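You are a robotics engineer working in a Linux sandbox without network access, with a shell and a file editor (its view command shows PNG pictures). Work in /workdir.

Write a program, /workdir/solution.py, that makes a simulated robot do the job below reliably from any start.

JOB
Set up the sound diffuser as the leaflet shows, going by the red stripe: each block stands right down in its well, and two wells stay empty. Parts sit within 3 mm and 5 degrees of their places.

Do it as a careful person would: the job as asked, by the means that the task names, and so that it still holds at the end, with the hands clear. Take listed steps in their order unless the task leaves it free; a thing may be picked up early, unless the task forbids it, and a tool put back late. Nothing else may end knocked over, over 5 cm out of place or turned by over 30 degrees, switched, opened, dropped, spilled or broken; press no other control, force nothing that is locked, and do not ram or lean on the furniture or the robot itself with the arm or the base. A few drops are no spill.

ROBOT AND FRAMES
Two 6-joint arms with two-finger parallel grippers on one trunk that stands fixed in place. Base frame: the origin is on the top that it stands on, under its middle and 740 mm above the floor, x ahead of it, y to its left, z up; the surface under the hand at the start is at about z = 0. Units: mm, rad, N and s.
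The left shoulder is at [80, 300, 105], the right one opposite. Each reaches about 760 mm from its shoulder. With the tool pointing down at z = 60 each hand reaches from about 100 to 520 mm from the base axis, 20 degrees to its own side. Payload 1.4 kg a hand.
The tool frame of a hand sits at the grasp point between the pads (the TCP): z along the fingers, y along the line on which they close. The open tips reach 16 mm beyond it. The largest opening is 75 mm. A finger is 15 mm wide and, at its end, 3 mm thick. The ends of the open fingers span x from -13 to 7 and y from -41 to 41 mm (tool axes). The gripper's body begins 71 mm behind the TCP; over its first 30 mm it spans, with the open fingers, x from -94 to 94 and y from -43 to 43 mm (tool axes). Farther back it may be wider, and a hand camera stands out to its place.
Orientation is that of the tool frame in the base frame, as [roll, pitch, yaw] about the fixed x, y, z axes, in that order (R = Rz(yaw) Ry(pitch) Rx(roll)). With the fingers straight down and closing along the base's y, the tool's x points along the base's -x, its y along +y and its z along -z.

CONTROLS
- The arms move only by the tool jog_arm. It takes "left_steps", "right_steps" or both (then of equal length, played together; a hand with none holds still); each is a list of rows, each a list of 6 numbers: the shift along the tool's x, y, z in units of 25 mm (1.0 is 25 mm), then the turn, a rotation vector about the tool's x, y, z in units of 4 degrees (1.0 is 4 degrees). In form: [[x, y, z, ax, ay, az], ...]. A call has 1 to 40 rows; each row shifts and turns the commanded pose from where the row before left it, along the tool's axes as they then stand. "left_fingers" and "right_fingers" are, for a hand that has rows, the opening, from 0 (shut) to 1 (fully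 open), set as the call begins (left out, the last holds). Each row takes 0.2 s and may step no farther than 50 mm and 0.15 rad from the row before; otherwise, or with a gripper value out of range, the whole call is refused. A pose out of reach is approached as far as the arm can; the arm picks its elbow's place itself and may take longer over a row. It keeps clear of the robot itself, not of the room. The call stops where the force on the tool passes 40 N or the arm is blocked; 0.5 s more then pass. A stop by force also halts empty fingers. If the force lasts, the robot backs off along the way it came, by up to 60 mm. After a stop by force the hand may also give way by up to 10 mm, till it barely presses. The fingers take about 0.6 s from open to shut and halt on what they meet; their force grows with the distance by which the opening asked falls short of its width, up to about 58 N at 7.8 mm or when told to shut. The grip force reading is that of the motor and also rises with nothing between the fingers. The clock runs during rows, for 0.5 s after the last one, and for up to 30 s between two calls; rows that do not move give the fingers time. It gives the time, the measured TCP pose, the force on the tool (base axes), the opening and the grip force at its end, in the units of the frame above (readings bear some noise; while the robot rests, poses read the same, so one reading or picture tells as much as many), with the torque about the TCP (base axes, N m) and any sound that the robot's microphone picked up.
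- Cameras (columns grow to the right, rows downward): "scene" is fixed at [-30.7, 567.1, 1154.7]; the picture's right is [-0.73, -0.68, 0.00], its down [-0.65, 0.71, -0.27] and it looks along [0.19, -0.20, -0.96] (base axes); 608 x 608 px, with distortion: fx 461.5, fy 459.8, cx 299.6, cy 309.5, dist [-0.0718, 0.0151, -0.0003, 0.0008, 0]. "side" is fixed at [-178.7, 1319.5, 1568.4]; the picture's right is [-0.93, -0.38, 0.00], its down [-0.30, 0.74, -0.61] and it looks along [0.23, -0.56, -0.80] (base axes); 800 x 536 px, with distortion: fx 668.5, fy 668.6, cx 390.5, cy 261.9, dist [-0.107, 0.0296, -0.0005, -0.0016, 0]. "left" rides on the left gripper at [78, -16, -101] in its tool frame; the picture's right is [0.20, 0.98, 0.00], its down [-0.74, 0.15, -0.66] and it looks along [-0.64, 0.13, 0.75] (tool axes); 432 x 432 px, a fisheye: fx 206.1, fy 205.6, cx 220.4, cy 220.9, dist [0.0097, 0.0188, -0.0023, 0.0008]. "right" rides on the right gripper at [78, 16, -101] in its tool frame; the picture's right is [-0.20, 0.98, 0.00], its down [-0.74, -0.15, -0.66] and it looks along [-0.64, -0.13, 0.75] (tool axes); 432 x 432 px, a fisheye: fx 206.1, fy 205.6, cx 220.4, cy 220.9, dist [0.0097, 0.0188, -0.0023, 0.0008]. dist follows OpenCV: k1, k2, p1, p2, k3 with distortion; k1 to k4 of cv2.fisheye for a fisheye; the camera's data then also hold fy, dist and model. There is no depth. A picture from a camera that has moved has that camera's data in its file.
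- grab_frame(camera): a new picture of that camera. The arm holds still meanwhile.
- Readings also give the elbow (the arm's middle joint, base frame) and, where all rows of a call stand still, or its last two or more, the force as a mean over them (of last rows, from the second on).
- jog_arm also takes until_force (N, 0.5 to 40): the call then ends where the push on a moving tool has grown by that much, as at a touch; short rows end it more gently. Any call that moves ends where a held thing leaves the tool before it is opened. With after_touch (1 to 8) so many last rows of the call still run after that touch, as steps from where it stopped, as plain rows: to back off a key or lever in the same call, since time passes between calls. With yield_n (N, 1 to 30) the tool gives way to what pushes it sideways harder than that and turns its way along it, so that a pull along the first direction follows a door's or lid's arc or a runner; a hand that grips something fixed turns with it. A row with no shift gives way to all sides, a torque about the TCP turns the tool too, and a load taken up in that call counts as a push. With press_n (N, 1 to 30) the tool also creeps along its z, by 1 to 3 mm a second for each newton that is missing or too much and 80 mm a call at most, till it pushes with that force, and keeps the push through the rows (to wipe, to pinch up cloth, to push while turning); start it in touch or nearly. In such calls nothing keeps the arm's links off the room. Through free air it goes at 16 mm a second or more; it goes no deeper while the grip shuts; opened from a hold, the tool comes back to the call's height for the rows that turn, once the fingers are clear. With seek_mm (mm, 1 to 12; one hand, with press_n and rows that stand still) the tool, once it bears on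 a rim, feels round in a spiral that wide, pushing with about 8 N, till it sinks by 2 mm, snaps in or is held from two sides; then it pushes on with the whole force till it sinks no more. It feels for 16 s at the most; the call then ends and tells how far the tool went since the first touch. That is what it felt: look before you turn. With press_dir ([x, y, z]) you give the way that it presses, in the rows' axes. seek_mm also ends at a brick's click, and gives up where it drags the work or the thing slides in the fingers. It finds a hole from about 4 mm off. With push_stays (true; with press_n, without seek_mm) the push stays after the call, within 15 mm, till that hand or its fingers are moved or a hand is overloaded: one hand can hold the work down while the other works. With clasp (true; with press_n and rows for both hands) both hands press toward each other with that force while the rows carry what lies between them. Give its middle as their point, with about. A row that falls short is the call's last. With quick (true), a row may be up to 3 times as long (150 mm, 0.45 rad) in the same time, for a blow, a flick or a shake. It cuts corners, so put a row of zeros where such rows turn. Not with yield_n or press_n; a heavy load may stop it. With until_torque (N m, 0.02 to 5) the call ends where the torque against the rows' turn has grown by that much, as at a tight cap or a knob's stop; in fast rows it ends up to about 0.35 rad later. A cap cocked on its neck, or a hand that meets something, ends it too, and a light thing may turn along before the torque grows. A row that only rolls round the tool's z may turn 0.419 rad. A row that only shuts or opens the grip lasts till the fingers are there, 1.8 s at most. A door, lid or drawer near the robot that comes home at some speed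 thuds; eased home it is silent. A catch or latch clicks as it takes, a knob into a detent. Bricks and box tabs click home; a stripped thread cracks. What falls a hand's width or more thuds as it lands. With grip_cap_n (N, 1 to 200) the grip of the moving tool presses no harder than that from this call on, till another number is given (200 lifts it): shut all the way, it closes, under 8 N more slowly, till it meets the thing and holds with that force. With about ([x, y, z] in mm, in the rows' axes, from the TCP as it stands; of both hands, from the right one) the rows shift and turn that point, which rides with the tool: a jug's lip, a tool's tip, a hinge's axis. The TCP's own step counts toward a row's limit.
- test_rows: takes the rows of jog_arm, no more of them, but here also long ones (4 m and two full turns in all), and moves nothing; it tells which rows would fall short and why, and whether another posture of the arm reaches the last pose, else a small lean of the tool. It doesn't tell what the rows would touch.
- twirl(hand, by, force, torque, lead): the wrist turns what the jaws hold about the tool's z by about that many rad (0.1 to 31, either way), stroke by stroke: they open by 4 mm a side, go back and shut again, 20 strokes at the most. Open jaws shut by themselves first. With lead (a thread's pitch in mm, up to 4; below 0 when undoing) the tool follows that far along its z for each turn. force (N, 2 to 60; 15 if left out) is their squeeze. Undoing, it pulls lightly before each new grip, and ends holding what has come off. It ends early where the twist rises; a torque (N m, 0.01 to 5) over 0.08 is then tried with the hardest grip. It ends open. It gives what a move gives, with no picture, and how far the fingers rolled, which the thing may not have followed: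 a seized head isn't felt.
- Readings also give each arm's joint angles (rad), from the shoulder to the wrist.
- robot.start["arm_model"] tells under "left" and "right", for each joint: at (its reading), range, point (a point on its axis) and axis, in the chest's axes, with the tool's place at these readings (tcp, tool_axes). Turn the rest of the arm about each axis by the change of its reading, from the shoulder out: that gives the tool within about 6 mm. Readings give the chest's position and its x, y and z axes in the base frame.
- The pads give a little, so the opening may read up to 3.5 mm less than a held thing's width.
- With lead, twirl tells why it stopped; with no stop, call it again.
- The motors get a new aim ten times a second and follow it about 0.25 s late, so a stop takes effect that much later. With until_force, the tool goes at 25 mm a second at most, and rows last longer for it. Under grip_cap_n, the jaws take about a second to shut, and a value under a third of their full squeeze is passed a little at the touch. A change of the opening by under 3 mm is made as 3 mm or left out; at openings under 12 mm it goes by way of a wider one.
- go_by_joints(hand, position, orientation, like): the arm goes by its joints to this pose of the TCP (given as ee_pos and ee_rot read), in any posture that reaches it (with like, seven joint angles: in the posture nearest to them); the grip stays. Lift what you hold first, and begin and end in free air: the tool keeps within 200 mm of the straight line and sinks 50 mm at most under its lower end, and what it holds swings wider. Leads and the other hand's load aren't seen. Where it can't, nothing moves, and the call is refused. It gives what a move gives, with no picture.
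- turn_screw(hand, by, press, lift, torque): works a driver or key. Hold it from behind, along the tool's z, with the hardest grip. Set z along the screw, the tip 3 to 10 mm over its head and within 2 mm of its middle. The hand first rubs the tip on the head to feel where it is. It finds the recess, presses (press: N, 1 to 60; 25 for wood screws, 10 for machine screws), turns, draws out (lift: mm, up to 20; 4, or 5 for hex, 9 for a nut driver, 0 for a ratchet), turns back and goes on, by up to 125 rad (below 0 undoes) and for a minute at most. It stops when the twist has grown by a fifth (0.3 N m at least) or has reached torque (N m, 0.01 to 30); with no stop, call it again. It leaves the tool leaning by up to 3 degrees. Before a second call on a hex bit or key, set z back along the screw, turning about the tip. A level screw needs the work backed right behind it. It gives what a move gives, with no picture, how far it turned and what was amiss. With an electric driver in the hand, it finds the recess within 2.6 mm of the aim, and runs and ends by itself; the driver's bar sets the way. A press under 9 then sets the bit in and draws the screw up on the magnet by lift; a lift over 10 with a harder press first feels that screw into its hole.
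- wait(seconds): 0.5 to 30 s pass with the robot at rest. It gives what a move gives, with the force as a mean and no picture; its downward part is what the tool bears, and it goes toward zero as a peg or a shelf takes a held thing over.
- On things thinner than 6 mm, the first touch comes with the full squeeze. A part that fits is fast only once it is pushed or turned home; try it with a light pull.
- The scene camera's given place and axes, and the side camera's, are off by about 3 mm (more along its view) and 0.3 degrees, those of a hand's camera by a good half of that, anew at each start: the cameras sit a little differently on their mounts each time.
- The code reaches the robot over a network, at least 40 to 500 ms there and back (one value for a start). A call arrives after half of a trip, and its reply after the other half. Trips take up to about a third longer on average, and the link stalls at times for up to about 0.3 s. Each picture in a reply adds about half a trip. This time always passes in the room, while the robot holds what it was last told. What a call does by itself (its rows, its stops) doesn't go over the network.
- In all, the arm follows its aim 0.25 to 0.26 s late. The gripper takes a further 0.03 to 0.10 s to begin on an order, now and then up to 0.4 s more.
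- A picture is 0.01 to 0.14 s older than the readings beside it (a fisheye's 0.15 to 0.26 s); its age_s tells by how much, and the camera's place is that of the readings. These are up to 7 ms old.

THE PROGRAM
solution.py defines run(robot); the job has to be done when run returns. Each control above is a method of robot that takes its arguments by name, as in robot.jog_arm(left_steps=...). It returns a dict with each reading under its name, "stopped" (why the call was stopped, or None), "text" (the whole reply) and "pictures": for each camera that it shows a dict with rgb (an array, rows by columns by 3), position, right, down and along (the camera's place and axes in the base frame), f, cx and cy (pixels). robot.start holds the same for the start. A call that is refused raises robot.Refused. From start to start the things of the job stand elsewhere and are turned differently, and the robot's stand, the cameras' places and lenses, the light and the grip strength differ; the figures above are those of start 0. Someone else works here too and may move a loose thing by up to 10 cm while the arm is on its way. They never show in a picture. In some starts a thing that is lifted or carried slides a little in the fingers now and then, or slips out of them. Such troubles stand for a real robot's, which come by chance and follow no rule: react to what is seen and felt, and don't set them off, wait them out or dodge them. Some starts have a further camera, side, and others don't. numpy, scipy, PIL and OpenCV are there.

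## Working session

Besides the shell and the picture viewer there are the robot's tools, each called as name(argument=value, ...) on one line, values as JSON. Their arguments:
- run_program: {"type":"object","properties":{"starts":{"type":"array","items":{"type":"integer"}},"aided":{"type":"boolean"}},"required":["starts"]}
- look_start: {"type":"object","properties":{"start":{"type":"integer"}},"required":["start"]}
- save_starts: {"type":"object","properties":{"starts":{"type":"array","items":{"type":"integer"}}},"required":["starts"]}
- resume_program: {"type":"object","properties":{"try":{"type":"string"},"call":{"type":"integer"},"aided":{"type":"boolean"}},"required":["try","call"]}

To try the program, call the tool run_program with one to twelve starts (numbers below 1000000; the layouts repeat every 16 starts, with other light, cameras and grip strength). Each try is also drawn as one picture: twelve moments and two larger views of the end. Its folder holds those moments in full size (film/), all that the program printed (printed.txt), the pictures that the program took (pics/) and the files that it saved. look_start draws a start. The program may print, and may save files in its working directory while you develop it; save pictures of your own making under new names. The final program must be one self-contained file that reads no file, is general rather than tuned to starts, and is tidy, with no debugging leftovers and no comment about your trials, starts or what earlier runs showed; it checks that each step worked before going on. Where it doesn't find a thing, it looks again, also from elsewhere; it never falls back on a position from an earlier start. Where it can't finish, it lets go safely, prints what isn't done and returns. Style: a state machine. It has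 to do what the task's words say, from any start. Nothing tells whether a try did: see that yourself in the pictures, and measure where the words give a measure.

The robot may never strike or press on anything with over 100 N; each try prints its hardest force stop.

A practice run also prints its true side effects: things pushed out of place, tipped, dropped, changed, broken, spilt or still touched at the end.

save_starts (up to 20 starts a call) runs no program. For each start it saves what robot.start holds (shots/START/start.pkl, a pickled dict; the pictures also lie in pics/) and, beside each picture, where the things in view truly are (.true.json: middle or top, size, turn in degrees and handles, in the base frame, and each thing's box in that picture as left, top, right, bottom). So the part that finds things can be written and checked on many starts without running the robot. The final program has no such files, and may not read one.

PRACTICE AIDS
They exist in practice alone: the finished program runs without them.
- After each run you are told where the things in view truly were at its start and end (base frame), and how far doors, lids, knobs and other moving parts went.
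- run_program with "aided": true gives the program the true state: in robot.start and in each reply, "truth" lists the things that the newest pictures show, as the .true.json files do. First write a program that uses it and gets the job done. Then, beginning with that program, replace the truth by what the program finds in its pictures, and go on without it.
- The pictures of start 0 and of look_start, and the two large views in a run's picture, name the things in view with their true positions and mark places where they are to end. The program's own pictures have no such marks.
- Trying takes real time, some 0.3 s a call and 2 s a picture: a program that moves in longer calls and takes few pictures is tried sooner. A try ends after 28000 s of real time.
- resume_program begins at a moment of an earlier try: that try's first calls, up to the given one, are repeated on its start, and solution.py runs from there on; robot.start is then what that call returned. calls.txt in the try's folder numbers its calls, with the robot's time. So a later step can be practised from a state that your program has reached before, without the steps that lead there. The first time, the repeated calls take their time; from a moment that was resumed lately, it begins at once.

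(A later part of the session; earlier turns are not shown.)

```bash
cd /workdir && cat src/p1_view.py
```

```text
# ---------------------------------------------------------------- pictures

# One finger as seen from the hand camera (tool frame, y from the pad), and the gripper's body.
FINGER_HULL = np.array([(8, -1, 15), (8, 3, 15), (0, -1, 15), (8, 20, -36), (7, 23, -64),
                        (8, 0, -66), (-60, 0, -50), (-60, 20, -66)], float)
PALM_HULL = np.array(list(itertools.product((-94.0, 8.0), (-46.0, 46.0), (-150.0, -66.0))))


class View:
    """A picture with its camera."""

    def __init__(self, picture):
        self.rgb = np.asarray(picture["rgb"], np.float32)
        self.focal = np.array([picture["f"], picture.get("fy", picture["f"])], float)
        self.middle = np.array([picture["cx"], picture["cy"]], float)
        self.dist = np.r_[np.asarray(picture.get("dist", ()), float), np.zeros(5)]
        self.fisheye = picture.get("model") == "fisheye"
        axes = np.array([picture["right"], picture["down"], picture["along"]], float).T
        self.pose = pose(picture["position"], Rotation.from_matrix(axes).as_matrix())
        self.light = np.ones(3)
        self.usable = np.ones(self.rgb.shape[:2], np.uint8)
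        if self.fisheye:
            self.usable[norm(self.pixels() - self.middle) > 1.13 * self.focal[0]] = 0

    def pixels(self, step=1):
        rows, cols = self.usable.shape
        return np.stack(np.meshgrid(np.arange(0.0, cols, step), np.arange(0.0, rows, step)), -1)

    def _stretch(self, angle):
        k, square = self.dist, angle * angle
        return 1 + square * (k[0] + square * (k[1] + square * (k[2] + square * k[3])))

    def _distort(self, flat):
        k, a, b = self.dist, flat[..., 0], flat[..., 1]
        square = np.minimum(a * a + b * b, 2.0)
        radial = 1 + square * (k[0] + square * (k[1] + square * k[4]))
        return np.stack([a * radial + 2 * k[2] * a * b + k[3] * (square + 2 * a * a),
                         b * radial + 2 * k[3] * a * b + k[2] * (square + 2 * b * b)], -1)

    def project(self, points):
        local = (np.asarray(points, float) - self.pose[:3, 3]) @ self.pose[:3, :3]
        if self.fisheye:
            off = norm(local[..., :2]) + 1e-9
            angle = np.arctan2(off, local[..., 2])
            flat = local[..., :2] * (angle * self._stretch(angle) / off)[..., None]
        else:
            flat = self._distort(local[..., :2] / np.maximum(local[..., 2:], 1.0))
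        return flat * self.focal + self.middle

    def rays(self, pixels):
        seen = (np.asarray(pixels, float) - self.middle) / self.focal
        if self.fisheye:
            angle = radius = norm(seen) + 1e-9
            for _ in range(6):
                angle = radius / self._stretch(np.minimum(angle, 1.5))
            local = np.concatenate([seen * (np.sin(angle) / radius)[..., None],
                                    np.cos(angle)[..., None]], -1)
        else:
            flat = seen
            for _ in range(6):
                flat = flat + seen - self._distort(flat)
            local = np.concatenate([flat, np.ones_like(flat[..., :1])], -1)
            local /= norm(local)[..., None]
        return local @ self.pose[:3, :3].T

    def on_level(self, pixels, z):
        """Where the rays through these pixels meet the level plane at height z."""
        rays, eye = self.rays(pixels), self.pose[:3, 3]
        return eye + rays * (z - eye[2]) / np.minimum(rays[..., 2:], -1e-3)

    def shows(self, pixels):
        return sample(self.usable, pixels, cv2.INTER_NEAREST) > 0

    def mask_hull(self, points, margin):
        """Marks the picture as unusable where the convex hull of these points covers it."""
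        share = np.linspace(0, 1, 5)[:, None]
        cover = np.zeros_like(self.usable)
        for a, b, c in itertools.combinations(points, 3):
            outline = np.vstack([p + share * (q - p) for p, q in ((a, b), (b, c), (c, a))])
            cv2.fillPoly(cover, [np.rint(self.project(outline)).astype(np.int32)], 1)
        self.usable[cv2.dilate(cover, np.ones((2 * margin + 1,) * 2, np.uint8)) > 0] = 0

    def mask_balls(self, balls):
        for ball in balls:
            radius = ball[3] * self.focal[0] / norm(ball[:3] - self.pose[:3, 3])
            column, row = np.clip(self.project(ball[:3]), -9999, 9999)
            cv2.circle(self.usable, (int(column), int(row)), int(radius + 2), 0, -1)

    def mask_gripper(self, tool, opening):
        self.mask_hull(apply(tool, PALM_HULL), 2)
        for side in (-1, 1):
            self.mask_hull(apply(tool, (FINGER_HULL + (0, opening / 2, 0)) * (1, side, 1)), 2)

    def measure_light(self, bodies):
        """Takes brightness and colour cast from the bare table."""
        scene, pixels = Scene(bodies), self.pixels(4)
        ground = self.on_level(pixels, 0)
        bare = (scene.owner[scene.render(self, 4)] == -1) & self.shows(pixels)
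        bare &= (np.abs(ground[..., :2] - np.mean(WORK_AREA, 1)) < (250, 450)).all(-1)
        seen = self.rgb[::4, ::4][bare]
        if len(seen) > 100:
            hue = np.log((seen[:, ::2] + 8) / (seen[:, 1:2] + 8))
            off = norm(hue - np.median(hue, 0))
            self.light = np.median(seen[off <= np.median(off)], 0) / PAINT["table"][0]

    def chances(self):
        """How likely each pixel shows each material, facing up or sideways (rows, cols, m, 2)."""
        def traits(rgb):
            logs = np.log(rgb + 3)
            return np.stack([logs[..., 0] - logs[..., 1], logs[..., 2] - logs[..., 1],
                             np.log(rgb.mean(-1) + 3)], -1)

        seen = traits(cv2.GaussianBlur(self.rgb, (0, 0), 0.7))
        out = np.zeros(seen.shape[:2] + (len(PAINT), 2), np.float32)
        for m, (top, side, hue) in enumerate(PAINT.values()):
            for k, (rgb, width) in enumerate([(top, (hue, 1.3 * hue, 0.18)),
                                              (side, (1.3 * hue, 1.9 * hue, 0.32))]):
                off = (seen - traits(np.minimum(rgb * self.light, 255))) / width
                out[..., m, k] = np.exp(-0.5 * np.square(off).sum(-1)) / np.prod(width)
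        return out / (out.sum((2, 3), keepdims=True) + 0.5) * self.usable[..., None, None]


def sample(image, pixels, how=cv2.INTER_LINEAR):
    flat = np.asarray(pixels, np.float32).reshape(-1, 2)
    padded = np.zeros((len(flat) // 1000 + 1, 1000, 2), np.float32)
    padded.reshape(-1, 2)[:len(flat)] = np.clip(flat, -9, 9999)
    values = cv2.remap(image, padded, None, how).reshape(-1, *image.shape[2:])[:len(flat)]
    return values.reshape(np.shape(pixels)[:-1] + image.shape[2:])


class Scene:
    """The faces of some bodies, for ray casting. The last two are the table and the unknown."""

    def __init__(self, bodies):
        self.boxes = [box for body in bodies for box in body.boxes()]
        owners = [i for i, body in enumerate(bodies) for _ in body.parts]
        materials = [MATERIALS.index(material) for _, _, material in self.boxes]
        self.owner = np.r_[np.repeat(owners, 6), -1, -2].astype(int)
        self.material = np.r_[np.repeat(materials, 6), 0, 0].astype(int)
        self.normal = np.vstack([np.vstack([T[:3, :3].T, -T[:3, :3].T]) for T, _, _ in self.boxes]
                                + [[(0, 0, 1), (0, 0, 1)]])

    def cast(self, eye, rays):
        """The face that each ray meets first, and how far off."""
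        flat = rays.reshape(-1, 3).astype(np.float32)
        depth = eye[2] / np.maximum(-flat[:, 2], 1e-3) + 20
        face = len(self.owner) - 1 - (flat[:, 2] < -0.25)
        for k, (T, half, _) in enumerate(self.boxes):
            towards = apply(T, CORNERS * half) - eye
            towards /= norm(towards)[:, None]
            axis = towards.mean(0) / norm(towards.mean(0))
            near = np.flatnonzero(flat @ axis.astype(np.float32) >= (towards @ axis).min() - 1e-5)
            local = T[:3, :3].T.astype(np.float32) @ flat[near].T
            slope = 1 / np.where(np.abs(local) < 1e-7, 1e-7, local)
            middle = (T[:3, :3].T @ (T[:3, 3] - eye)).astype(np.float32)[:, None] * slope
            width = half.astype(np.float32)[:, None] * np.abs(slope)
            entries = middle - width
            entry = entries.max(0)
            hit = np.flatnonzero((entry < (middle + width).min(0)) & (entry > 0)
                                 & (entry < depth[near] - 0.01))
            which = entries[:, hit].argmax(0)
            depth[near[hit]] = entry[hit]
            face[near[hit]] = 6 * k + which + 3 * (local[which, hit] > 0)
        return face.reshape(rays.shape[:-1]), depth.reshape(rays.shape[:-1])

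    def render(self, view, step):
        return self.cast(view.pose[:3, 3], view.rays(view.pixels(step)))[0]

    def colours(self, view, learn):
        """The colour of every face: as painted or, with learn, as the picture shows it."""
        upward = np.clip(1.3 * self.normal[:, 2:], 0, 1)
        paint = np.array([looks[:2] for looks in PAINT.values()])[self.material]
        colours = (upward * paint[:, 0] + (1 - upward) * paint[:, 1]) * view.light
        if learn:
            faces = self.render(view, 2)
            inner = ndimage.minimum_filter(faces, 3) == ndimage.maximum_filter(faces, 3)
            inner &= view.usable[::2, ::2] > 0
            faces, seen = faces[inner], view.rgb[::2, ::2][inner]
            for face in np.flatnonzero(np.bincount(faces, minlength=1) >= 5):
                colours[face] = np.median(seen[faces == face], 0)
        return np.minimum(colours, 255).astype(np.float32)


# ---------------------------------------------------------------- fitting models to edges

PROFILE_STEP = 0.5
PROFILE_HALF = 7


def box_edges(T, half, eye):
    """The edges of a box that face the eye; of a thin rod or a low wall only the telling ones."""
    local_eye = apply(inverse(T), eye)
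    for axis in range(3):
        a, b = (axis + 1) % 3, (axis + 2) % 3
        if half[axis] < 5:
            continue
        for sign_a, sign_b in itertools.product((-1, 1), repeat=2):
            if sign_a * local_eye[a] < half[a] and sign_b * local_eye[b] < half[b]:
                continue
            middle = T[:3, a] * sign_a * half[a] + T[:3, b] * sign_b * half[b]
            if max(half[a], half[b]) < 2 and middle[2] < 1:
                continue
            if half.min() < 2 and half[2] > 2 and middle[2] > 1:
                continue
            if half[2] < 1 and middle[2] < 0:
                continue
            yield T[:3, 3] + middle + np.outer((-1, 1), T[:3, axis] * half[axis])


class Edges:
    """Points on the visible edges of bodies.

    For each, match holds how well the picture fits the expected profile across the edge when
    that is shifted by each of shifts (pixels).
    """

    def __init__(self, view, bodies, others=(), reach=6, learn=True, spacing=5.0):
        scene, eye = Scene(list(bodies) + list(others)), view.pose[:3, 3]
        points, along, owner = self._candidates(view, bodies, spacing)
        pixel = view.project(points)
        tangent = view.project(points + along) - pixel
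        normal = tangent[:, ::-1] * (1, -1) / (norm(tangent)[:, None] + 1e-9)
        distance = norm(points - eye)
        keep = scene.cast(eye, (points - eye) / distance[:, None])[1] > distance - 0.6
        for side in (-1, 0, 1):
            keep &= view.shows(pixel + normal * side * PROFILE_HALF * PROFILE_STEP)
        self.points, self.owner = points[keep], owner[keep]
        self.pixel, self.normal = pixel[keep], normal[keep]
        self.gradient = np.stack([((view.project(self.points + step) - self.pixel)
                                   * self.normal).sum(1) for step in np.eye(3)], 1)
        steps = int(reach / PROFILE_STEP)
        self.shifts = np.arange(-steps, steps + 1) * PROFILE_STEP
        self.match = np.zeros((len(self.points), len(self.shifts)))
        self.contrast = np.zeros(len(self.points))
        if len(self.points):
            self._correlate(view, scene, learn, steps)

    @staticmethod
    def _candidates(view, bodies, spacing):
        eye = view.pose[:3, 3]
        points, along, owner = [np.zeros((0, 3))], [np.zeros((0, 3))], []
        for index, body in enumerate(bodies):
            for T, half, _ in body.boxes():
                for start, end in box_edges(T, half, eye):
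                    length = norm(np.diff(view.project([start, end]), axis=0))[0]
                    count = int(min(length, 400) / spacing)
                    share = (np.arange(count)[:, None] + 0.75) / (count + 0.5)
                    points.append(start + share * (end - start))
                    along.append(np.tile((end - start) / norm(end - start), (count, 1)))
                    owner += [index] * count
        return np.vstack(points), np.vstack(along), np.array(owner, int)

    def _across(self, offsets):
        return self.pixel[:, None] + self.normal[:, None] * offsets[None, :, None]

    def _correlate(self, view, scene, learn, steps):
        fine = np.arange(-2 * PROFILE_HALF - 4, 2 * PROFILE_HALF + 4) + 0.5
        faces = scene.cast(view.pose[:3, 3], view.rays(self._across(fine * PROFILE_STEP / 2)))[0]
        model = ndimage.gaussian_filter1d(scene.colours(view, learn)[faces], 3.2, 1, mode="nearest")
        model = (model[:, 3:-3:2] + model[:, 4:-2:2]) / 2
        model -= model.mean(1, keepdims=True)
        size = model.shape[1]
        pixels = self._across(np.arange(-steps - PROFILE_HALF, steps + PROFILE_HALF + 1)
                              * PROFILE_STEP)
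        slide = np.lib.stride_tricks.sliding_window_view
        seen = slide(sample(view.rgb, pixels), size, 1)
        seen = seen - seen.mean(3, keepdims=True)
        model_power = np.square(model).sum((1, 2))[:, None]
        floor = np.maximum(0.015 * model_power, 3 * size * 1.5)
        seen_power = np.square(seen).sum((2, 3)) + floor
        match = np.einsum("nscl,nlc->ns", seen, model) / np.sqrt(seen_power * model_power + 1e-6)
        self.contrast = np.sqrt(model_power[:, 0] / (3 * size))
        self.match = match * slide(view.shows(pixels), size, 1).all(2)
        self.match[self.contrast < 2] = 0

    def jacobian(self, origin):
        """Shift of each point across its edge for a twist about origin."""
        return np.hstack([self.gradient, np.cross(self.points - origin, self.gradient)])

    def support(self, shifts, slack):
        """Summed match for each row of candidate shifts, each allowed to be off by slack."""
        score = np.clip((self.match - 0.6) / 0.35, 0, 1) ** 2
        score = ndimage.maximum_filter1d(score, 2 * int(slack / PROFILE_STEP) + 1, 1)
        score = np.pad(score, ((0, 0), (1, 1)))
        index = np.rint((shifts - self.shifts[0]) / PROFILE_STEP).astype(int) + 1
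        return score[np.arange(len(score)), np.clip(index, 0, score.shape[1] - 1)].sum(-1)

    def nearest(self, expected, width):
        """The best matching shift near the expected one, with a weight from 0 to 1."""
        left, middle, right = self.match[:, :-2], self.match[:, 1:-1], self.match[:, 2:]
        shifts = self.shifts[1:-1]
        merit = middle - 0.05 * np.square((shifts - expected[:, None]) / width)
        merit[(middle < left) | (middle <= right) | (middle < 0.6)] = -np.inf
        at = np.arange(len(merit)), merit.argmax(1)
        bend = np.minimum(left[at] - 2 * middle[at] + right[at], -1e-6)
        found = shifts[at[1]] + PROFILE_STEP * np.clip((left[at] - right[at]) / (2 * bend), -1, 1)
        weight = np.clip((middle[at] - 0.6) / 0.3, 0, 1) * np.isfinite(merit[at])
        return found, weight * np.clip(1 - np.square((found - expected) / (2.5 * width)), 0, 1) ** 2


class Fit:
    """Moves bodies and the camera, within their spreads, till the edges lie on the picture's.

    loose pairs each body to be matched with the covariance of its pose (None if it is known);
    others only hide things. Afterwards share and count tell how much of each body's edges
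    was found.
    """

    EDGE_NOISE = 0.9

    def __init__(self, view, loose, others=(), camera=None, reaches=(6, 3), search=0):
        self.view, self.others = view, others
        self.bodies = [body for body, _ in loose]
        self.free = [(thing, thing.pose, cov) for thing, cov in [(view, camera)] + list(loose)
                     if cov is not None]
        for number, reach in enumerate(reaches):
            self._improve(reach, search if number == 0 else 0)

    def _improve(self, reach, search):
        edges = Edges(self.view, self.bodies, self.others, reach, learn=reach <= 6,
                      spacing=5.0 if self.view.fisheye else 2.5)
        size = 6 * len(self.free)
        J, prior, moved = np.zeros((len(edges.points), size)), np.zeros((size, size)), np.zeros(size)
        for k, (thing, start, cov) in enumerate(self.free):
            part = slice(6 * k, 6 * k + 6)
            sign = -1 if thing is self.view else (edges.owner == self.bodies.index(thing))[:, None]
            J[:, part] = sign * edges.jacobian(thing.pose[:3, 3])
            prior[part, part] = np.linalg.inv(cov)
            moved[part] = twist_between(start, thing.pose)
        step = np.zeros(size)
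        if search:
            step[:6] = self._search(edges, J[:, :6], self.free[0][2], search)
        for width in np.geomspace(2.0 if search else reach / 2, 0.7, 8):
            found, weight = edges.nearest(J @ step, width)
            weighted = J.T * weight / max(self.EDGE_NOISE, width) ** 2
            self.information = weighted @ J + prior
            step = np.linalg.solve(self.information, weighted @ found - prior @ moved)
        for k, (thing, _, _) in enumerate(self.free):
            thing.pose = nudged(thing.pose, step[6 * k:6 * k + 6])
        self.edges, self.error = edges, found - J @ step
        self.good = (weight > 0.2) & (np.abs(self.error) < 1.0)

    @staticmethod
    def _search(edges, J, cov, tries):
        """The twist with the most support, by rounds of ever narrower random guesses."""
        random, root = np.random.default_rng(0), np.linalg.cholesky(cov)
        best = np.zeros((1, 6))
        for scale, slack, kept in ((1.2, 2.0, 40), (0.4, 1.5, 20), (0.15, 1.0, 10), (0.06, 0.5, 1)):
            guesses = best[random.integers(len(best), size=tries)]
            guesses = np.vstack([best, guesses + scale * random.standard_normal((tries, 6))])
            merit = edges.support(guesses @ (J @ root).T, slack) - 0.3 * np.square(guesses).sum(1)
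            best = guesses[np.argsort(-merit)[:kept]]
        return root @ best[0]

    def _of(self, body):
        return (self.edges.owner == self.bodies.index(body)) & (self.edges.contrast >= 3)

    def count(self, body):
        return int(self.good[self._of(body)].sum())

    def share(self, body):
        return self.count(body) / max(1, self._of(body).sum())

    def covariance(self, thing):
        k = 6 * [free for free, _, _ in self.free].index(thing)
        return np.linalg.inv(self.information)[k:k + 6, k:k + 6]
```

```bash
cd /workdir && cat src/p2_find.py src/p3_kin.py
```

```text
# ---------------------------------------------------------------- finding things

MAP_CELL = 3.0
MAP_X, MAP_Y = np.meshgrid(*(np.arange(*span, MAP_CELL) for span in WORK_AREA), indexing="ij")


def chance_of(chances, *materials):
    return chances[:, :, [MATERIALS.index(material) for material in materials]].sum((2, 3))


def find_rectangles(view, z, layers, yaws, least, apart):
    """Level poses at height z where a pattern of rectangles fits, the best first.

    layers lists (picture of chances, [(x, half x, half y, weight), ...]).
    """
    pixels = view.project(np.stack([MAP_X, MAP_Y, np.full_like(MAP_X, z)], -1))
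    maps = [sample(image.astype(np.float32), pixels) for image, _ in layers]
    size = max(np.hypot(abs(x) + a, b) for _, pattern in layers for x, a, b, _ in pattern)
    ticks = np.arange(-int(size / MAP_CELL), int(size / MAP_CELL) + 1) * MAP_CELL
    offsets = np.add.outer(ticks, 1j * ticks)
    scores = np.zeros((len(yaws),) + MAP_X.shape, np.float32)
    for score, yaw in zip(scores, yaws):
        local = offsets * np.exp(-1j * yaw)
        for plan, (_, pattern) in zip(maps, layers):
            kernel = np.zeros(local.shape, np.float32)
            for x, half_x, half_y, weight in pattern:
                inside = (np.abs(local.real - x) <= half_x) & (np.abs(local.imag) <= half_y)
                kernel += weight * inside / inside.sum()
            score += cv2.filter2D(plan, -1, kernel, borderType=cv2.BORDER_CONSTANT)
    best, found = scores.max(0), []
    while best.max() > least and len(found) < 14:
        at = np.unravel_index(best.argmax(), best.shape)
        found.append(level_pose(MAP_X[at], MAP_Y[at], z, yaws[scores[:, at[0], at[1]].argmax()]))
        best[np.hypot(MAP_X - MAP_X[at], MAP_Y - MAP_Y[at]) < apart] = -1
    return found


def find_frame(view, seated, camera=None):
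    """The frame, by its red stripe and its grid. seated lists its blocks in its own axes."""
    chances = view.chances()
    stripe = [(STRIPE_X, *STRIPE_HALF, 1.0)]
    layers = [(chance_of(chances, "red"), stripe),
              (chance_of(chances, "slate") - chance_of(chances, "table"), [(0, *FRAME_HALF, 0.8)])]
    best, best_count = None, 60
    for guess in find_rectangles(view, FLOOR_Z, layers, np.arange(0, 360, 3) * DEG, 0.25, 15)[:5]:
        frame = make_frame(shifted(guess, (0, 0, -FLOOR_Z)))
        filled = Body("frame", frame.pose, frame.parts + [b.boxes()[0] for b in seated])
        fit = Fit(view, [(filled, spread(6, 0.01, 0.01, 2))], camera=camera,
                  reaches=(20 if view.fisheye else 8, 3, 3), search=500)
        if fit.share(filled) > 0.45 and fit.count(filled) > best_count:
            best, best_count = frame.at(filled.pose), fit.count(filled)
    return best


def find_trays(view, others):
    chances = view.chances()
    x, y = TRAY_HALF
    layers = [(chance_of(chances, "wood") - chance_of(chances, "slate"), [(0, x, y, 1.0)]),
              (chance_of(chances, "table"), [(0, x, y, -2.5), (0, x + 15, y + 15, 2.0)])]
    trays = []
    for guess in find_rectangles(view, TRAY_RIM_Z, layers, np.arange(0, 180, 3) * DEG, 0.3, 200):
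        tray = make_tray(shifted(guess, (0, 0, -TRAY_RIM_Z)))
        fit = Fit(view, [(tray, spread(8, 0.01, 0.01, 2))], others, reaches=(12, 3, 3), search=500)
        if fit.share(tray) > 0.4 and fit.count(tray) > 100:
            trays.append(tray)
    return trays


def support_height(point, bodies):
    """The height of the tray or table under a point."""
    over = [body for body in bodies if body.kind == "tray"
            and body.distance(np.r_[point[:2], 2.0]) < 0]
    return TRAY_FLOOR_Z if over else 0.0


def colour_evidence(view, chances, block, others):
    """How well the block's colour fills its outline and stops there, and how much of it shows."""
    corners = view.project(block.corners())
    border = 0.25 * np.ptp(corners, axis=0)
    low = np.clip(corners.min(0) - border, -100, 900)
    high = np.clip(corners.max(0) + border, -100, 900)
    pixels = np.stack(np.meshgrid(*(np.linspace(a, b, 44) for a, b in zip(low, high))), -1)
    eye, rays, usable = view.pose[:3, 3], view.rays(pixels), view.shows(pixels)
    own, behind = Scene([block]), Scene(others)
    (face, depth), (other_face, other_depth) = own.cast(eye, rays), behind.cast(eye, rays)
    covered = own.owner[face] == 0
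    seen = covered & (depth < other_depth) & usable
    if seen.sum() < 10:
        return 0.0, 0.0
    material = MATERIALS.index(block.kind)
    top, side = np.moveaxis(sample(chances[:, :, material].astype(np.float32), pixels), -1, 0)
    fill = np.where(own.normal[face, 2] > 0.6, top + 0.6 * side, side + 0.7 * top)[seen].mean()
    around = ndimage.binary_dilation(covered, iterations=6) & usable
    around &= ~ndimage.binary_dilation(covered, iterations=2)
    spill = ((top + side) * (behind.material[other_face] != material))[around].sum()
    return float(fill - spill / max(1, around.sum())), seen.sum() / covered.sum()


def overlap(block, others):
    skin = apply(block.pose, np.vstack([block.skin(), np.zeros(3)]))
    return max([0.0] + [-body.distance(skin).min() for body in others
                        if body.kind != "tray" and norm(body.centre - block.centre) < 450])


LYING = pose(axes=turn((0, np.pi / 2, 0)))


def block_guesses(view, chances, kind, known, lying):
    top, side = np.moveaxis(chances[:, :, MATERIALS.index(kind)], -1, 0)
    scene = Scene([body for body in known if body.kind in (kind, "leaflet")])
    taken = (scene.owner[scene.render(view, 2)] >= 0).astype(np.uint8)
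    tops = (top + 0.25 * side) * (cv2.resize(taken, top.shape[::-1]) == 0)
    length, height = (LENGTH[kind], SIDE) if lying else (SIDE, LENGTH[kind])
    pattern = [(0, length / 2, SIDE / 2, 1.4), (0, length / 2 + 9, SIDE / 2 + 9, -1.0)]
    yaws = np.arange(0, 180 if lying else 90, 15) * DEG
    for face in find_rectangles(view, height + 3, [(tops, pattern)], yaws, 0.25, 25):
        centre = face[:3, 3] + (0, 0, support_height(face[:3, 3], known) - 3 - height / 2)
        yield make_block(kind, pose(centre, face[:3, :3]) @ (LYING if lying else np.eye(4)))


def find_blocks(view, known, wanted, lying=False):
    """Up to wanted[kind] blocks beside the known things, on the table or a tray."""
    chances, found, rated = view.chances(), [], []
    guesses = [guess for kind in wanted if wanted[kind] > 0
               for guess in block_guesses(view, chances, kind, known, lying)
               if overlap(guess, known) < 12]
    likely = []
    for guess in guesses:
        if overlap(guess, likely) < 6 and colour_evidence(view, chances, guess, known)[0] > 0.3:
            likely.append(guess)
    for block in guesses:
        others = known + [other for other in likely
                          if other is not block and overlap(block, [other]) == 0]
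        if colour_evidence(view, chances, block, others)[0] < 0.15:
            continue
        fit = Fit(view, [(block, spread(3.5, 1, 0.3, 12))], others,
                  reaches=(14 if view.fisheye else 6.5, 3, 2), search=300)
        colour, showing = colour_evidence(view, chances, block, others)
        if min(colour, showing, fit.share(block)) > 0.35 and colour + fit.share(block) > 1.1:
            rated.append((colour + fit.share(block), block))
    for merit, block in sorted(rated, key=lambda pair: -pair[0]):
        if (overlap(block, known + found) < 6
                and sum(other.kind == block.kind for other in found) < wanted[block.kind]):
            block.merit = merit
            found.append(block)
    return found


# ---------------------------------------------------------------- reading the leaflet

PANEL_CORNERS = np.array([(1, 1), (1, -1), (-1, -1), (-1, 1)], np.float32)


def quadrilateral(points):
    """The corners, clockwise in the picture, of an outline that has four straight sides."""
    hull = cv2.convexHull(points.astype(np.float32))
    rough = cv2.approxPolyDP(hull, 0.04 * cv2.arcLength(hull, True), True)[:, 0]
    if len(rough) != 4:
        return None
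    lines, on_side = [], np.zeros(len(points), bool)
    for a, b in zip(rough, np.roll(rough, -1, 0)):
        local = (points - a) @ (1, 1j) / ((b - a) @ (1, 1j))
        near = (np.abs(local.imag) < 0.08) & (np.abs(local.real - 0.5) < 0.4)
        if near.sum() < 8:
            return None
        dx, dy, x, y = cv2.fitLine(points[near].astype(np.float32), cv2.DIST_HUBER, 0, 0.01,
                                   0.01)[:, 0]
        lines.append(np.array([dy, -dx, dx * y - dy * x], float))
        on_side |= np.abs(points @ lines[-1][:2] + lines[-1][2]) < 2
    corners = np.cross(np.roll(lines, 1, 0), lines)
    return (corners[:, :2] / corners[:, 2:]).astype(np.float32) if on_side.mean() > 0.8 else None


def dark_panels(view):
    """Poses in which the leaflet's view from above could be a dark patch of this picture."""
    grey = cv2.GaussianBlur(view.rgb.min(2), (0, 0), 0.6)
    paper = cv2.morphologyEx(grey, cv2.MORPH_CLOSE, np.ones((61, 61), np.uint8))
    lens = np.diag([view.focal[0], view.focal[0], 1.0])
    model = np.column_stack([PANEL_CORNERS * PANEL_HALF, np.zeros(4)])
    for level in (0.6, 0.72):
        dark = ndimage.binary_fill_holes(grey < level * paper).astype(np.uint8)
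        dark = cv2.morphologyEx(dark, cv2.MORPH_OPEN, np.ones((7, 7), np.uint8))
        for outline in cv2.findContours(dark * view.usable, cv2.RETR_LIST,
                                        cv2.CHAIN_APPROX_NONE)[0]:
            if not 700 < cv2.contourArea(outline) < 30000:
                continue
            rays = view.rays(outline[:, 0])
            axes = Rotation.align_vectors([rays.mean(0), view.pose[:3, 0]], [(0, 0, 1), (1, 0, 0)],
                                          weights=[1000, 1])[0].as_matrix()
            local = rays @ axes
            corners = quadrilateral(view.focal[0] * local[:, :2] / np.maximum(local[:, 2:], 0.1))
            for shift in range(0 if corners is None else 4):
                _, turns, places, _ = cv2.solvePnPGeneric(
                    model, np.roll(corners, shift, 0), lens, None, flags=cv2.SOLVEPNP_IPPE)
                for vector, place in zip(turns, places):
                    yield pose(view.pose[:3, 3], axes) @ pose(place[:, 0], turn(vector[:, 0]))


def panel_colour(view, panel, x, y, half_x, half_y):
    """The colour of a patch of the leaflet's view from above, given in the frame's measures."""
    patch = np.array(list(itertools.product(x + half_x * np.linspace(-1, 1, 5),
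                                            y + half_y * np.linspace(-1, 1, 5), [0.0])))
    pixels = view.project(apply(panel, patch * PANEL_HALF[1] / FRAME_HALF[1]))
    return np.median(sample(view.rgb, pixels), 0) if view.shows(pixels).all() else None


def printed_kind(colour):
    """Which block a printed colour (as a share of the paper's) stands for; None for no block."""
    red, green, blue = colour
    if red < 0.8 * green:
        return "teal"
    if blue > 0.55:
        return "white"
    if red > 0.5 and red > 1.6 * blue:
        return "orange"
    return "brown" if red > 1.17 * blue else None


def read_leaflet(view):
    """The plan {well: kind} and the leaflet, if the picture shows all of the view from above."""
    for panel in dark_panels(view):
        stripe = panel_colour(view, panel, STRIPE_X, 0, 2, 70)
        paper = panel_colour(view, panel, 0, -FRAME_HALF[1] - 16, 70, 4)
        if stripe is None or paper is None or abs(panel[2, 1]) > 0.25 or panel[2, 2] < 0.2:
            continue
        red, green, blue = stripe / paper
        if red < 1.35 * max(green, blue):
            continue
        wells = list(itertools.product(range(ROWS), range(COLS)))
        colours = [panel_colour(view, panel, *well_pose(well, 0)[:2, 3], 8, 8) for well in wells]
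        if any(colour is None for colour in colours):
            continue
        plan = {well: printed_kind(colour / paper) for well, colour in zip(wells, colours)}
        plan = {well: kind for well, kind in plan.items() if kind}
        if len(plan) == len(wells) - EMPTY_WELLS:
            return plan, make_leaflet(panel)
    return None, None


# ---------------------------------------------------------------- the arm's geometry

class Kinematics:
    """Forward and inverse kinematics of one arm, from the robot's own arm model."""

    JOINTS = [0, 1, 3, 4, 5, 6]

    def __init__(self, start, hand):
        model = start["arm_model"][hand]
        chest = np.array(start["chest position"], float)
        self.at, self.limits, self.points, self.axes = (
            np.array(model[key], float)[self.JOINTS] for key in ("at", "range", "point", "axis"))
        self.points += chest
        self.axes /= norm(self.axes)[:, None]
        tool_axes = Rotation.from_matrix(np.array(model["tool_axes"], float).T).as_matrix()
        self.tool = pose(model["tcp"] + chest, tool_axes)
        self.base = self.points[0] * (1, 1, 0)
        cross = self.points[5] + self.axes[5] * ((self.points[4] - self.points[5]) @ self.axes[5])
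        self.cross = apply(inverse(self.tool), cross)
        self.heading = np.arctan2(*(cross - self.base)[1::-1])
        plane = np.array([np.cos(self.heading), np.sin(self.heading), 1j])
        self.shoulder = (self.points[1] - self.base) @ plane
        self.links = np.diff(np.vstack([self.points[1:4], cross]), axis=0) @ plane
        self.pitch = np.angle(self.axes[4] @ plane)
        self.skews = np.array([np.cross(np.eye(3), axis) for axis in self.axes])

    def frames(self, joints):
        """How each link has moved from the model's posture (..., 6, 4, 4)."""
        angles = (np.asarray(joints) - self.at)[..., None, None]
        axes = (np.eye(3) + np.sin(angles) * self.skews
                + (1 - np.cos(angles)) * (self.skews @ self.skews))
        out = np.zeros(axes.shape[:-2] + (4, 4))
        out[..., :3, :3], out[..., 3, 3] = axes, 1
        out[..., :3, 3] = self.points - (axes @ self.points[..., None])[..., 0]
        for k in range(1, 6):
            out[..., k, :, :] = out[..., k - 1, :, :] @ out[..., k, :, :]
        return out

    def forward(self, joints):
        return self.frames(joints)[..., 5, :, :] @ self.tool

    def inverse(self, T):
        """Joint angles for tool poses (..., 4, 4), elbow up; NaN where the arm is too short."""
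        axes = T[..., :3, :3] @ self.tool[:3, :3].T
        cross = T[..., :3, :3] @ self.cross + T[..., :3, 3] - self.base
        heading = np.arctan2(cross[..., 1], cross[..., 0])
        cos, sin = np.cos(heading), np.sin(heading)
        plane, normal = np.stack([cos, sin, 1j + 0 * cos], -1), np.stack([-sin, cos, 0 * cos], -1)
        roll_axis, mark = axes @ self.axes[5], axes @ self.axes[4]
        yaw_axis = np.cross(normal, roll_axis)
        pitch = wrap(self.pitch - np.angle((yaw_axis * plane).sum(-1)))
        reach = (cross * plane).sum(-1) - self.links[2] * np.exp(-1j * pitch) - self.shoulder
        upper, fore = np.abs(self.links[:2])
        with np.errstate(invalid="ignore"):
            lift = np.arccos((upper ** 2 + np.abs(reach) ** 2 - fore ** 2)
                             / (2 * upper * np.abs(reach)))
            elbow = upper * np.exp(1j * (np.angle(reach) + lift))
            first = -np.angle(elbow / self.links[0])
            second = -np.angle((reach - elbow) / self.links[1])
        return self.at + np.stack([
            wrap(heading - self.heading) * np.sign(self.axes[0, 2]),
            first, second - first, pitch - second,
            np.arcsin(self.axes[3] @ self.axes[5])
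            - np.arcsin(np.clip((normal * roll_axis).sum(-1), -1, 1)),
            np.arctan2((np.cross(yaw_axis, mark) * roll_axis).sum(-1), (yaw_axis * mark).sum(-1)),
        ], -1)

    def outline(self, joints):
        """Balls (middle, radius) that cover the arm."""
        frames = self.frames(joints)
        knots = [self.base] + [apply(frames[k], self.points[k]) for k in (1, 2, 3, 4)]
        knots += list(apply(frames[5] @ self.tool, [(-44, 0, -150), (-44, 0, -80), (-10, 0, -10),
                                                    (0, 0, -100), (82, -16, -105)]))
        radii = [55, 50, 65, 45, 50, 50, 75, 50, 20, 22]
        balls = np.column_stack([knots, radii])
        return np.vstack([np.linspace(a, b, 10) for a, b in zip(balls, balls[1:])])

    def slack(self, joints):
        """How far the nearest joint is from its end."""
        room = np.minimum(joints - self.limits[:, 0], self.limits[:, 1] - joints).min(-1)
        return np.nan_to_num(room, nan=-1.0)


def tool_axes(heading, lean):
    """Fingers down, closing across the heading, their tips swung towards it by lean."""
    return turn((0, 0, heading)) @ turn((0, -lean, 0)) @ np.diag([-1.0, 1.0, -1.0])
```

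```bash
cd /workdir && cat dev/lib.py dev/base0.py dev/mont.py; cat solution.py | head -80; ls runs runs/*
```

```text
import glob,sys,pickle,time,json,os
os.environ.setdefault('OMP_NUM_THREADS','1');os.environ.setdefault('OPENBLAS_NUM_THREADS','1')
sys.path.insert(0,'/workdir/dev')
for _f in sorted(glob.glob('/workdir/src/p*.py')): exec(compile(open(_f).read(),_f,'exec'))
from mont import mont
np.set_printoptions(suppress=True,precision=2,linewidth=170)
def logpics(run,cam='left'):
    D=pickle.load(open(f'/workdir/runs/{run}/log.pkl','rb'))
    return [(e['d']['pictures'][cam],e) for e in D['log'] if e['kind']=='pic' and e['cam']==cam],D
def rd(d,h='left'): return pose(d[h+'_ee_pos'],Rotation.from_euler('xyz',d[h+'_ee_rot']).as_matrix())
def draw(view,bodies=(),fit=None,s=2,crop=None):
    im=view.rgb[...,::-1].astype(np.uint8).copy();im[view.usable==0]=(im[view.usable==0]*[1,.6,.6]).astype(np.uint8)
    im=cv2.resize(im,None,fx=s,fy=s,interpolation=cv2.INTER_CUBIC)
    def P(p): return tuple(int(v) for v in np.rint(((np.clip(p,-2000,2000)+.5)*s-.5)*16))
    if bodies:
        e=Edges(view,bodies,reach=1,learn=False,spacing=2.5)
        for p in e.pixel: cv2.circle(im,P(p),10,(255,0,255),-1,cv2.LINE_AA,4)
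    if fit:
        e=fit.edges
        for p,g in zip(e.pixel,fit.good): cv2.circle(im,P(p),14,(0,255,0) if g else (0,0,255),-1,cv2.LINE_AA,4)
    if crop is not None: im=im[int(crop[1]*s):int(crop[3]*s),int(crop[0]*s):int(crop[2]*s)]
    return im[::-1,::-1].copy() if view.fisheye else im
KIND={'short block':'white','medium block':'orange','long block':'teal','extra long block':'brown'}
def truth_bodies(things,fill=True):
    fr=None;bl=[]
    for t in things:
        if 'frame' in t['name']: fr=make_frame(level_pose(*t['centre'][:2],0,(t['yaw']+90)*DEG))
        elif t['name'] in KIND: bl.append(make_block(KIND[t['name']],level_pose(*t['centre'][:2],sum(t['foot_top_z'])/2,t['yaw']*DEG)))
    if fill and len(bl)==15:
        def ex(a,b,k): return make_block('brown',level_pose(*(a.centre+(a.centre-b.centre)*k)[:2],65,0))
        bl+=[ex(bl[13],bl[14],1),ex(bl[12],bl[11],1),ex(bl[12],bl[11],2)]
    return fr,bl
def shot(i,cam='scene'):
    d=pickle.load(open(f'/workdir/shots/{i}/start.pkl','rb'))
    if cam not in d['pictures']: return None,None,None,d
    return (View(d['pictures'][cam]),*truth_bodies(json.load(open(f'/workdir/shots/{i}/pics/000_scene.true.json'))['things']),d)
import numpy as np, pickle, cv2
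from scipy.spatial.transform import Rotation as Rot
def rv(v): return Rot.from_rotvec(v).as_matrix()
def Rz(a): return rv([0,0,np.radians(a)])
def Ry(a): return rv([0,np.radians(a),0])
def Rx(a): return rv([np.radians(a),0,0])
DOWN=np.diag([-1.,1,-1])
def tool(yaw,lean): return Rz(yaw)@Ry(-lean)@DOWN
LOG=[]
class Arm:
    def __init__(s,robot,h):
        s.r=robot;s.h=h;s.last=robot.start
        s.p,s.R=s.meas()
    def meas(s,d=None):
        d=d or s.last
        return np.array(d[s.h+'_ee_pos'],float),Rot.from_euler('xyz',d[s.h+'_ee_rot']).as_matrix()
    def rows(s,p,R,step=30,turn=6):
        p=np.array(p,float)
        w=Rot.from_matrix(s.R.T@R).as_rotvec()
        n=int(max(1,np.ceil(np.linalg.norm(p-s.p)/step),np.ceil(np.degrees(np.linalg.norm(w))/turn)))
        rows=[];Rc=s.R
        for i in range(n):
            rows.append([float(x) for x in np.r_[Rc.T@(p-s.p)/n/25,np.degrees(w)/n/4]]);Rc=Rc@rv(w/n)
        return rows
    def go(s,p,R,f=None,step=30,turn=6,hold=0,quiet=False,**k):
        rows=s.rows(p,R,step,turn)+[[0.]*6]*hold
        a={s.h+'_steps':rows}
        if f is not None:a[s.h+'_fingers']=f
        d=s.r.jog_arm(**a,**k);s.last=d;s.p=np.array(p,float);s.R=R
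        mp,mR=s.meas()
        LOG.append(dict(kind='go',h=s.h,p=s.p,R=R,d={k:v for k,v in d.items() if k!='pictures'}))
        if not quiet: print(s.h,'t',d['time_s'],'cmd',np.round(s.p,1),'err',np.round(mp-s.p,1),np.round(np.degrees(Rot.from_matrix(mR@R.T).as_rotvec()),2),'F',d[s.h+'_ft_force'],'w',d[s.h+'_width'],d['stopped'],list(d['pictures']))
        return d
    def pic(s,c,tag=''):
        d=s.r.grab_frame(camera=c)
        LOG.append(dict(kind='pic',cam=c,tag=tag,d=d,last={k:v for k,v in s.last.items() if k!='pictures'}))
        return d
def dump(robot): pickle.dump(dict(start=robot.start,log=LOG),open('log.pkl','wb'))
import cv2,numpy as np,sys,os
def mont(ims,out,cols=4,s=1.0,labels=None):
    o=[]
    for k,im in enumerate(ims):
        im=cv2.resize(im,None,fx=s,fy=s,interpolation=cv2.INTER_CUBIC if s>1 else cv2.INTER_AREA) if s!=1 else im.copy()
        if labels: cv2.putText(im,str(labels[k]),(3,14),0,0.5,(0,255,255),1)
        o.append(im)
    H=max(i.shape[0] for i in o);W=max(i.shape[1] for i in o)
    o=[cv2.copyMakeBorder(i,0,H-i.shape[0],0,W-i.shape[1],0) for i in o]
    while len(o)%cols:o.append(np.zeros_like(o[0]))
    cv2.imwrite(out,np.vstack([np.hstack(o[i:i+cols]) for i in range(0,len(o),cols)]))
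if __name__=='__main__':
    fs=sys.argv[3:]
    ims=[cv2.imread(f) for f in fs]
    ims=[cv2.rotate(i,cv2.ROTATE_180) if ('left' in f or 'right' in f) else i for i,f in zip(ims,fs)]
    mont(ims,'/workdir/v/m.png',int(sys.argv[1]),float(sys.argv[2]),[os.path.basename(f)[:-4] for f in fs])
"""Sets up the sound diffuser as its leaflet shows.

The left hand reads the plan from the leaflet, calibrates its own joints on the
frame's grid and then sets the blocks in the leaflet's order, short ones first.
Every grasp and every insertion is guided and checked by fitting box models of
the things to the pictures. The job itself is the state machine at the end.

Units: mm, rad, N. Poses are 4 x 4 matrices in the base frame.
"""
import itertools

import cv2
import numpy as np
from scipy import ndimage
from scipy.optimize import linear_sum_assignment
from scipy.spatial.transform import Rotation

DEG = np.pi / 180

# The kit. The frame's x axis points away from its red stripe, its y axis to the left.
SIDE = 36.0
LENGTH = {"white": 45.0, "orange": 70.0, "teal": 95.0, "brown": 120.0}
ORDER = sorted(LENGTH, key=LENGTH.get)
ROWS, COLS, EMPTY_WELLS = 4, 5, 2
PITCH, WALL = 41.2, 3.7
FLOOR_Z, RIM_Z = 24.0, 39.0
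FRAME_HALF = (105.0, 125.0)
STRIPE_X, STRIPE_HALF = -96.0, (6.6, 104.0)
TRAY_FLOOR_Z, TRAY_RIM_Z = 5.0, 15.0

# How each material looks on a face that points up, in neutral light (RGB).
PAINT = {
    "table": (150, 160, 135), "wood": (190, 160, 105), "slate": (70, 68, 68),
    "red": (185, 45, 42), "white": (215, 210, 200), "orange": (210, 125, 55),
    "teal": (55, 140, 135), "brown": (110, 78, 62),
}
MATERIALS = list(PAINT)
SIDE_SHADE = 0.6


# ---------------------------------------------------------------- geometry

def turn(vector):
    return Rotation.from_rotvec(vector).as_matrix()


def turn_of(matrix):
    return Rotation.from_matrix(matrix).as_rotvec()


def pose(position=(0, 0, 0), axes=None):
    out = np.eye(4)
    out[:3, 3] = position
    if axes is not None:
        out[:3, :3] = axes
    return out


def level_pose(x, y, z, yaw):
    return pose((x, y, z), turn((0, 0, yaw)))


def inverse(T):
    return pose(-T[:3, :3].T @ T[:3, 3], T[:3, :3].T)


def apply(T, points):
    return np.asarray(points, float) @ T[:3, :3].T + T[:3, 3]


def shifted(T, offset):
    return pose(T[:3, 3] + offset, T[:3, :3])


def nudged(T, twist):
    """T shifted by twist[:3] and turned about its own origin by twist[3:] (base axes)."""
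    return pose(T[:3, 3] + twist[:3], turn(twist[3:]) @ T[:3, :3])


def twist_between(A, B):
runs:
002_start1
003_start0
004_start10
005_start4

runs/002_start1:
pics

runs/003_start0:
calls.txt
film
film.png
log.pkl
pics
printed.txt
solution.py

runs/004_start10:
calls.txt
film
film.png
log.pkl
pics
printed.txt
solution.py

runs/005_start4:
calls.txt
film
film.png
log.pkl
pics
printed.txt
solution.py
```

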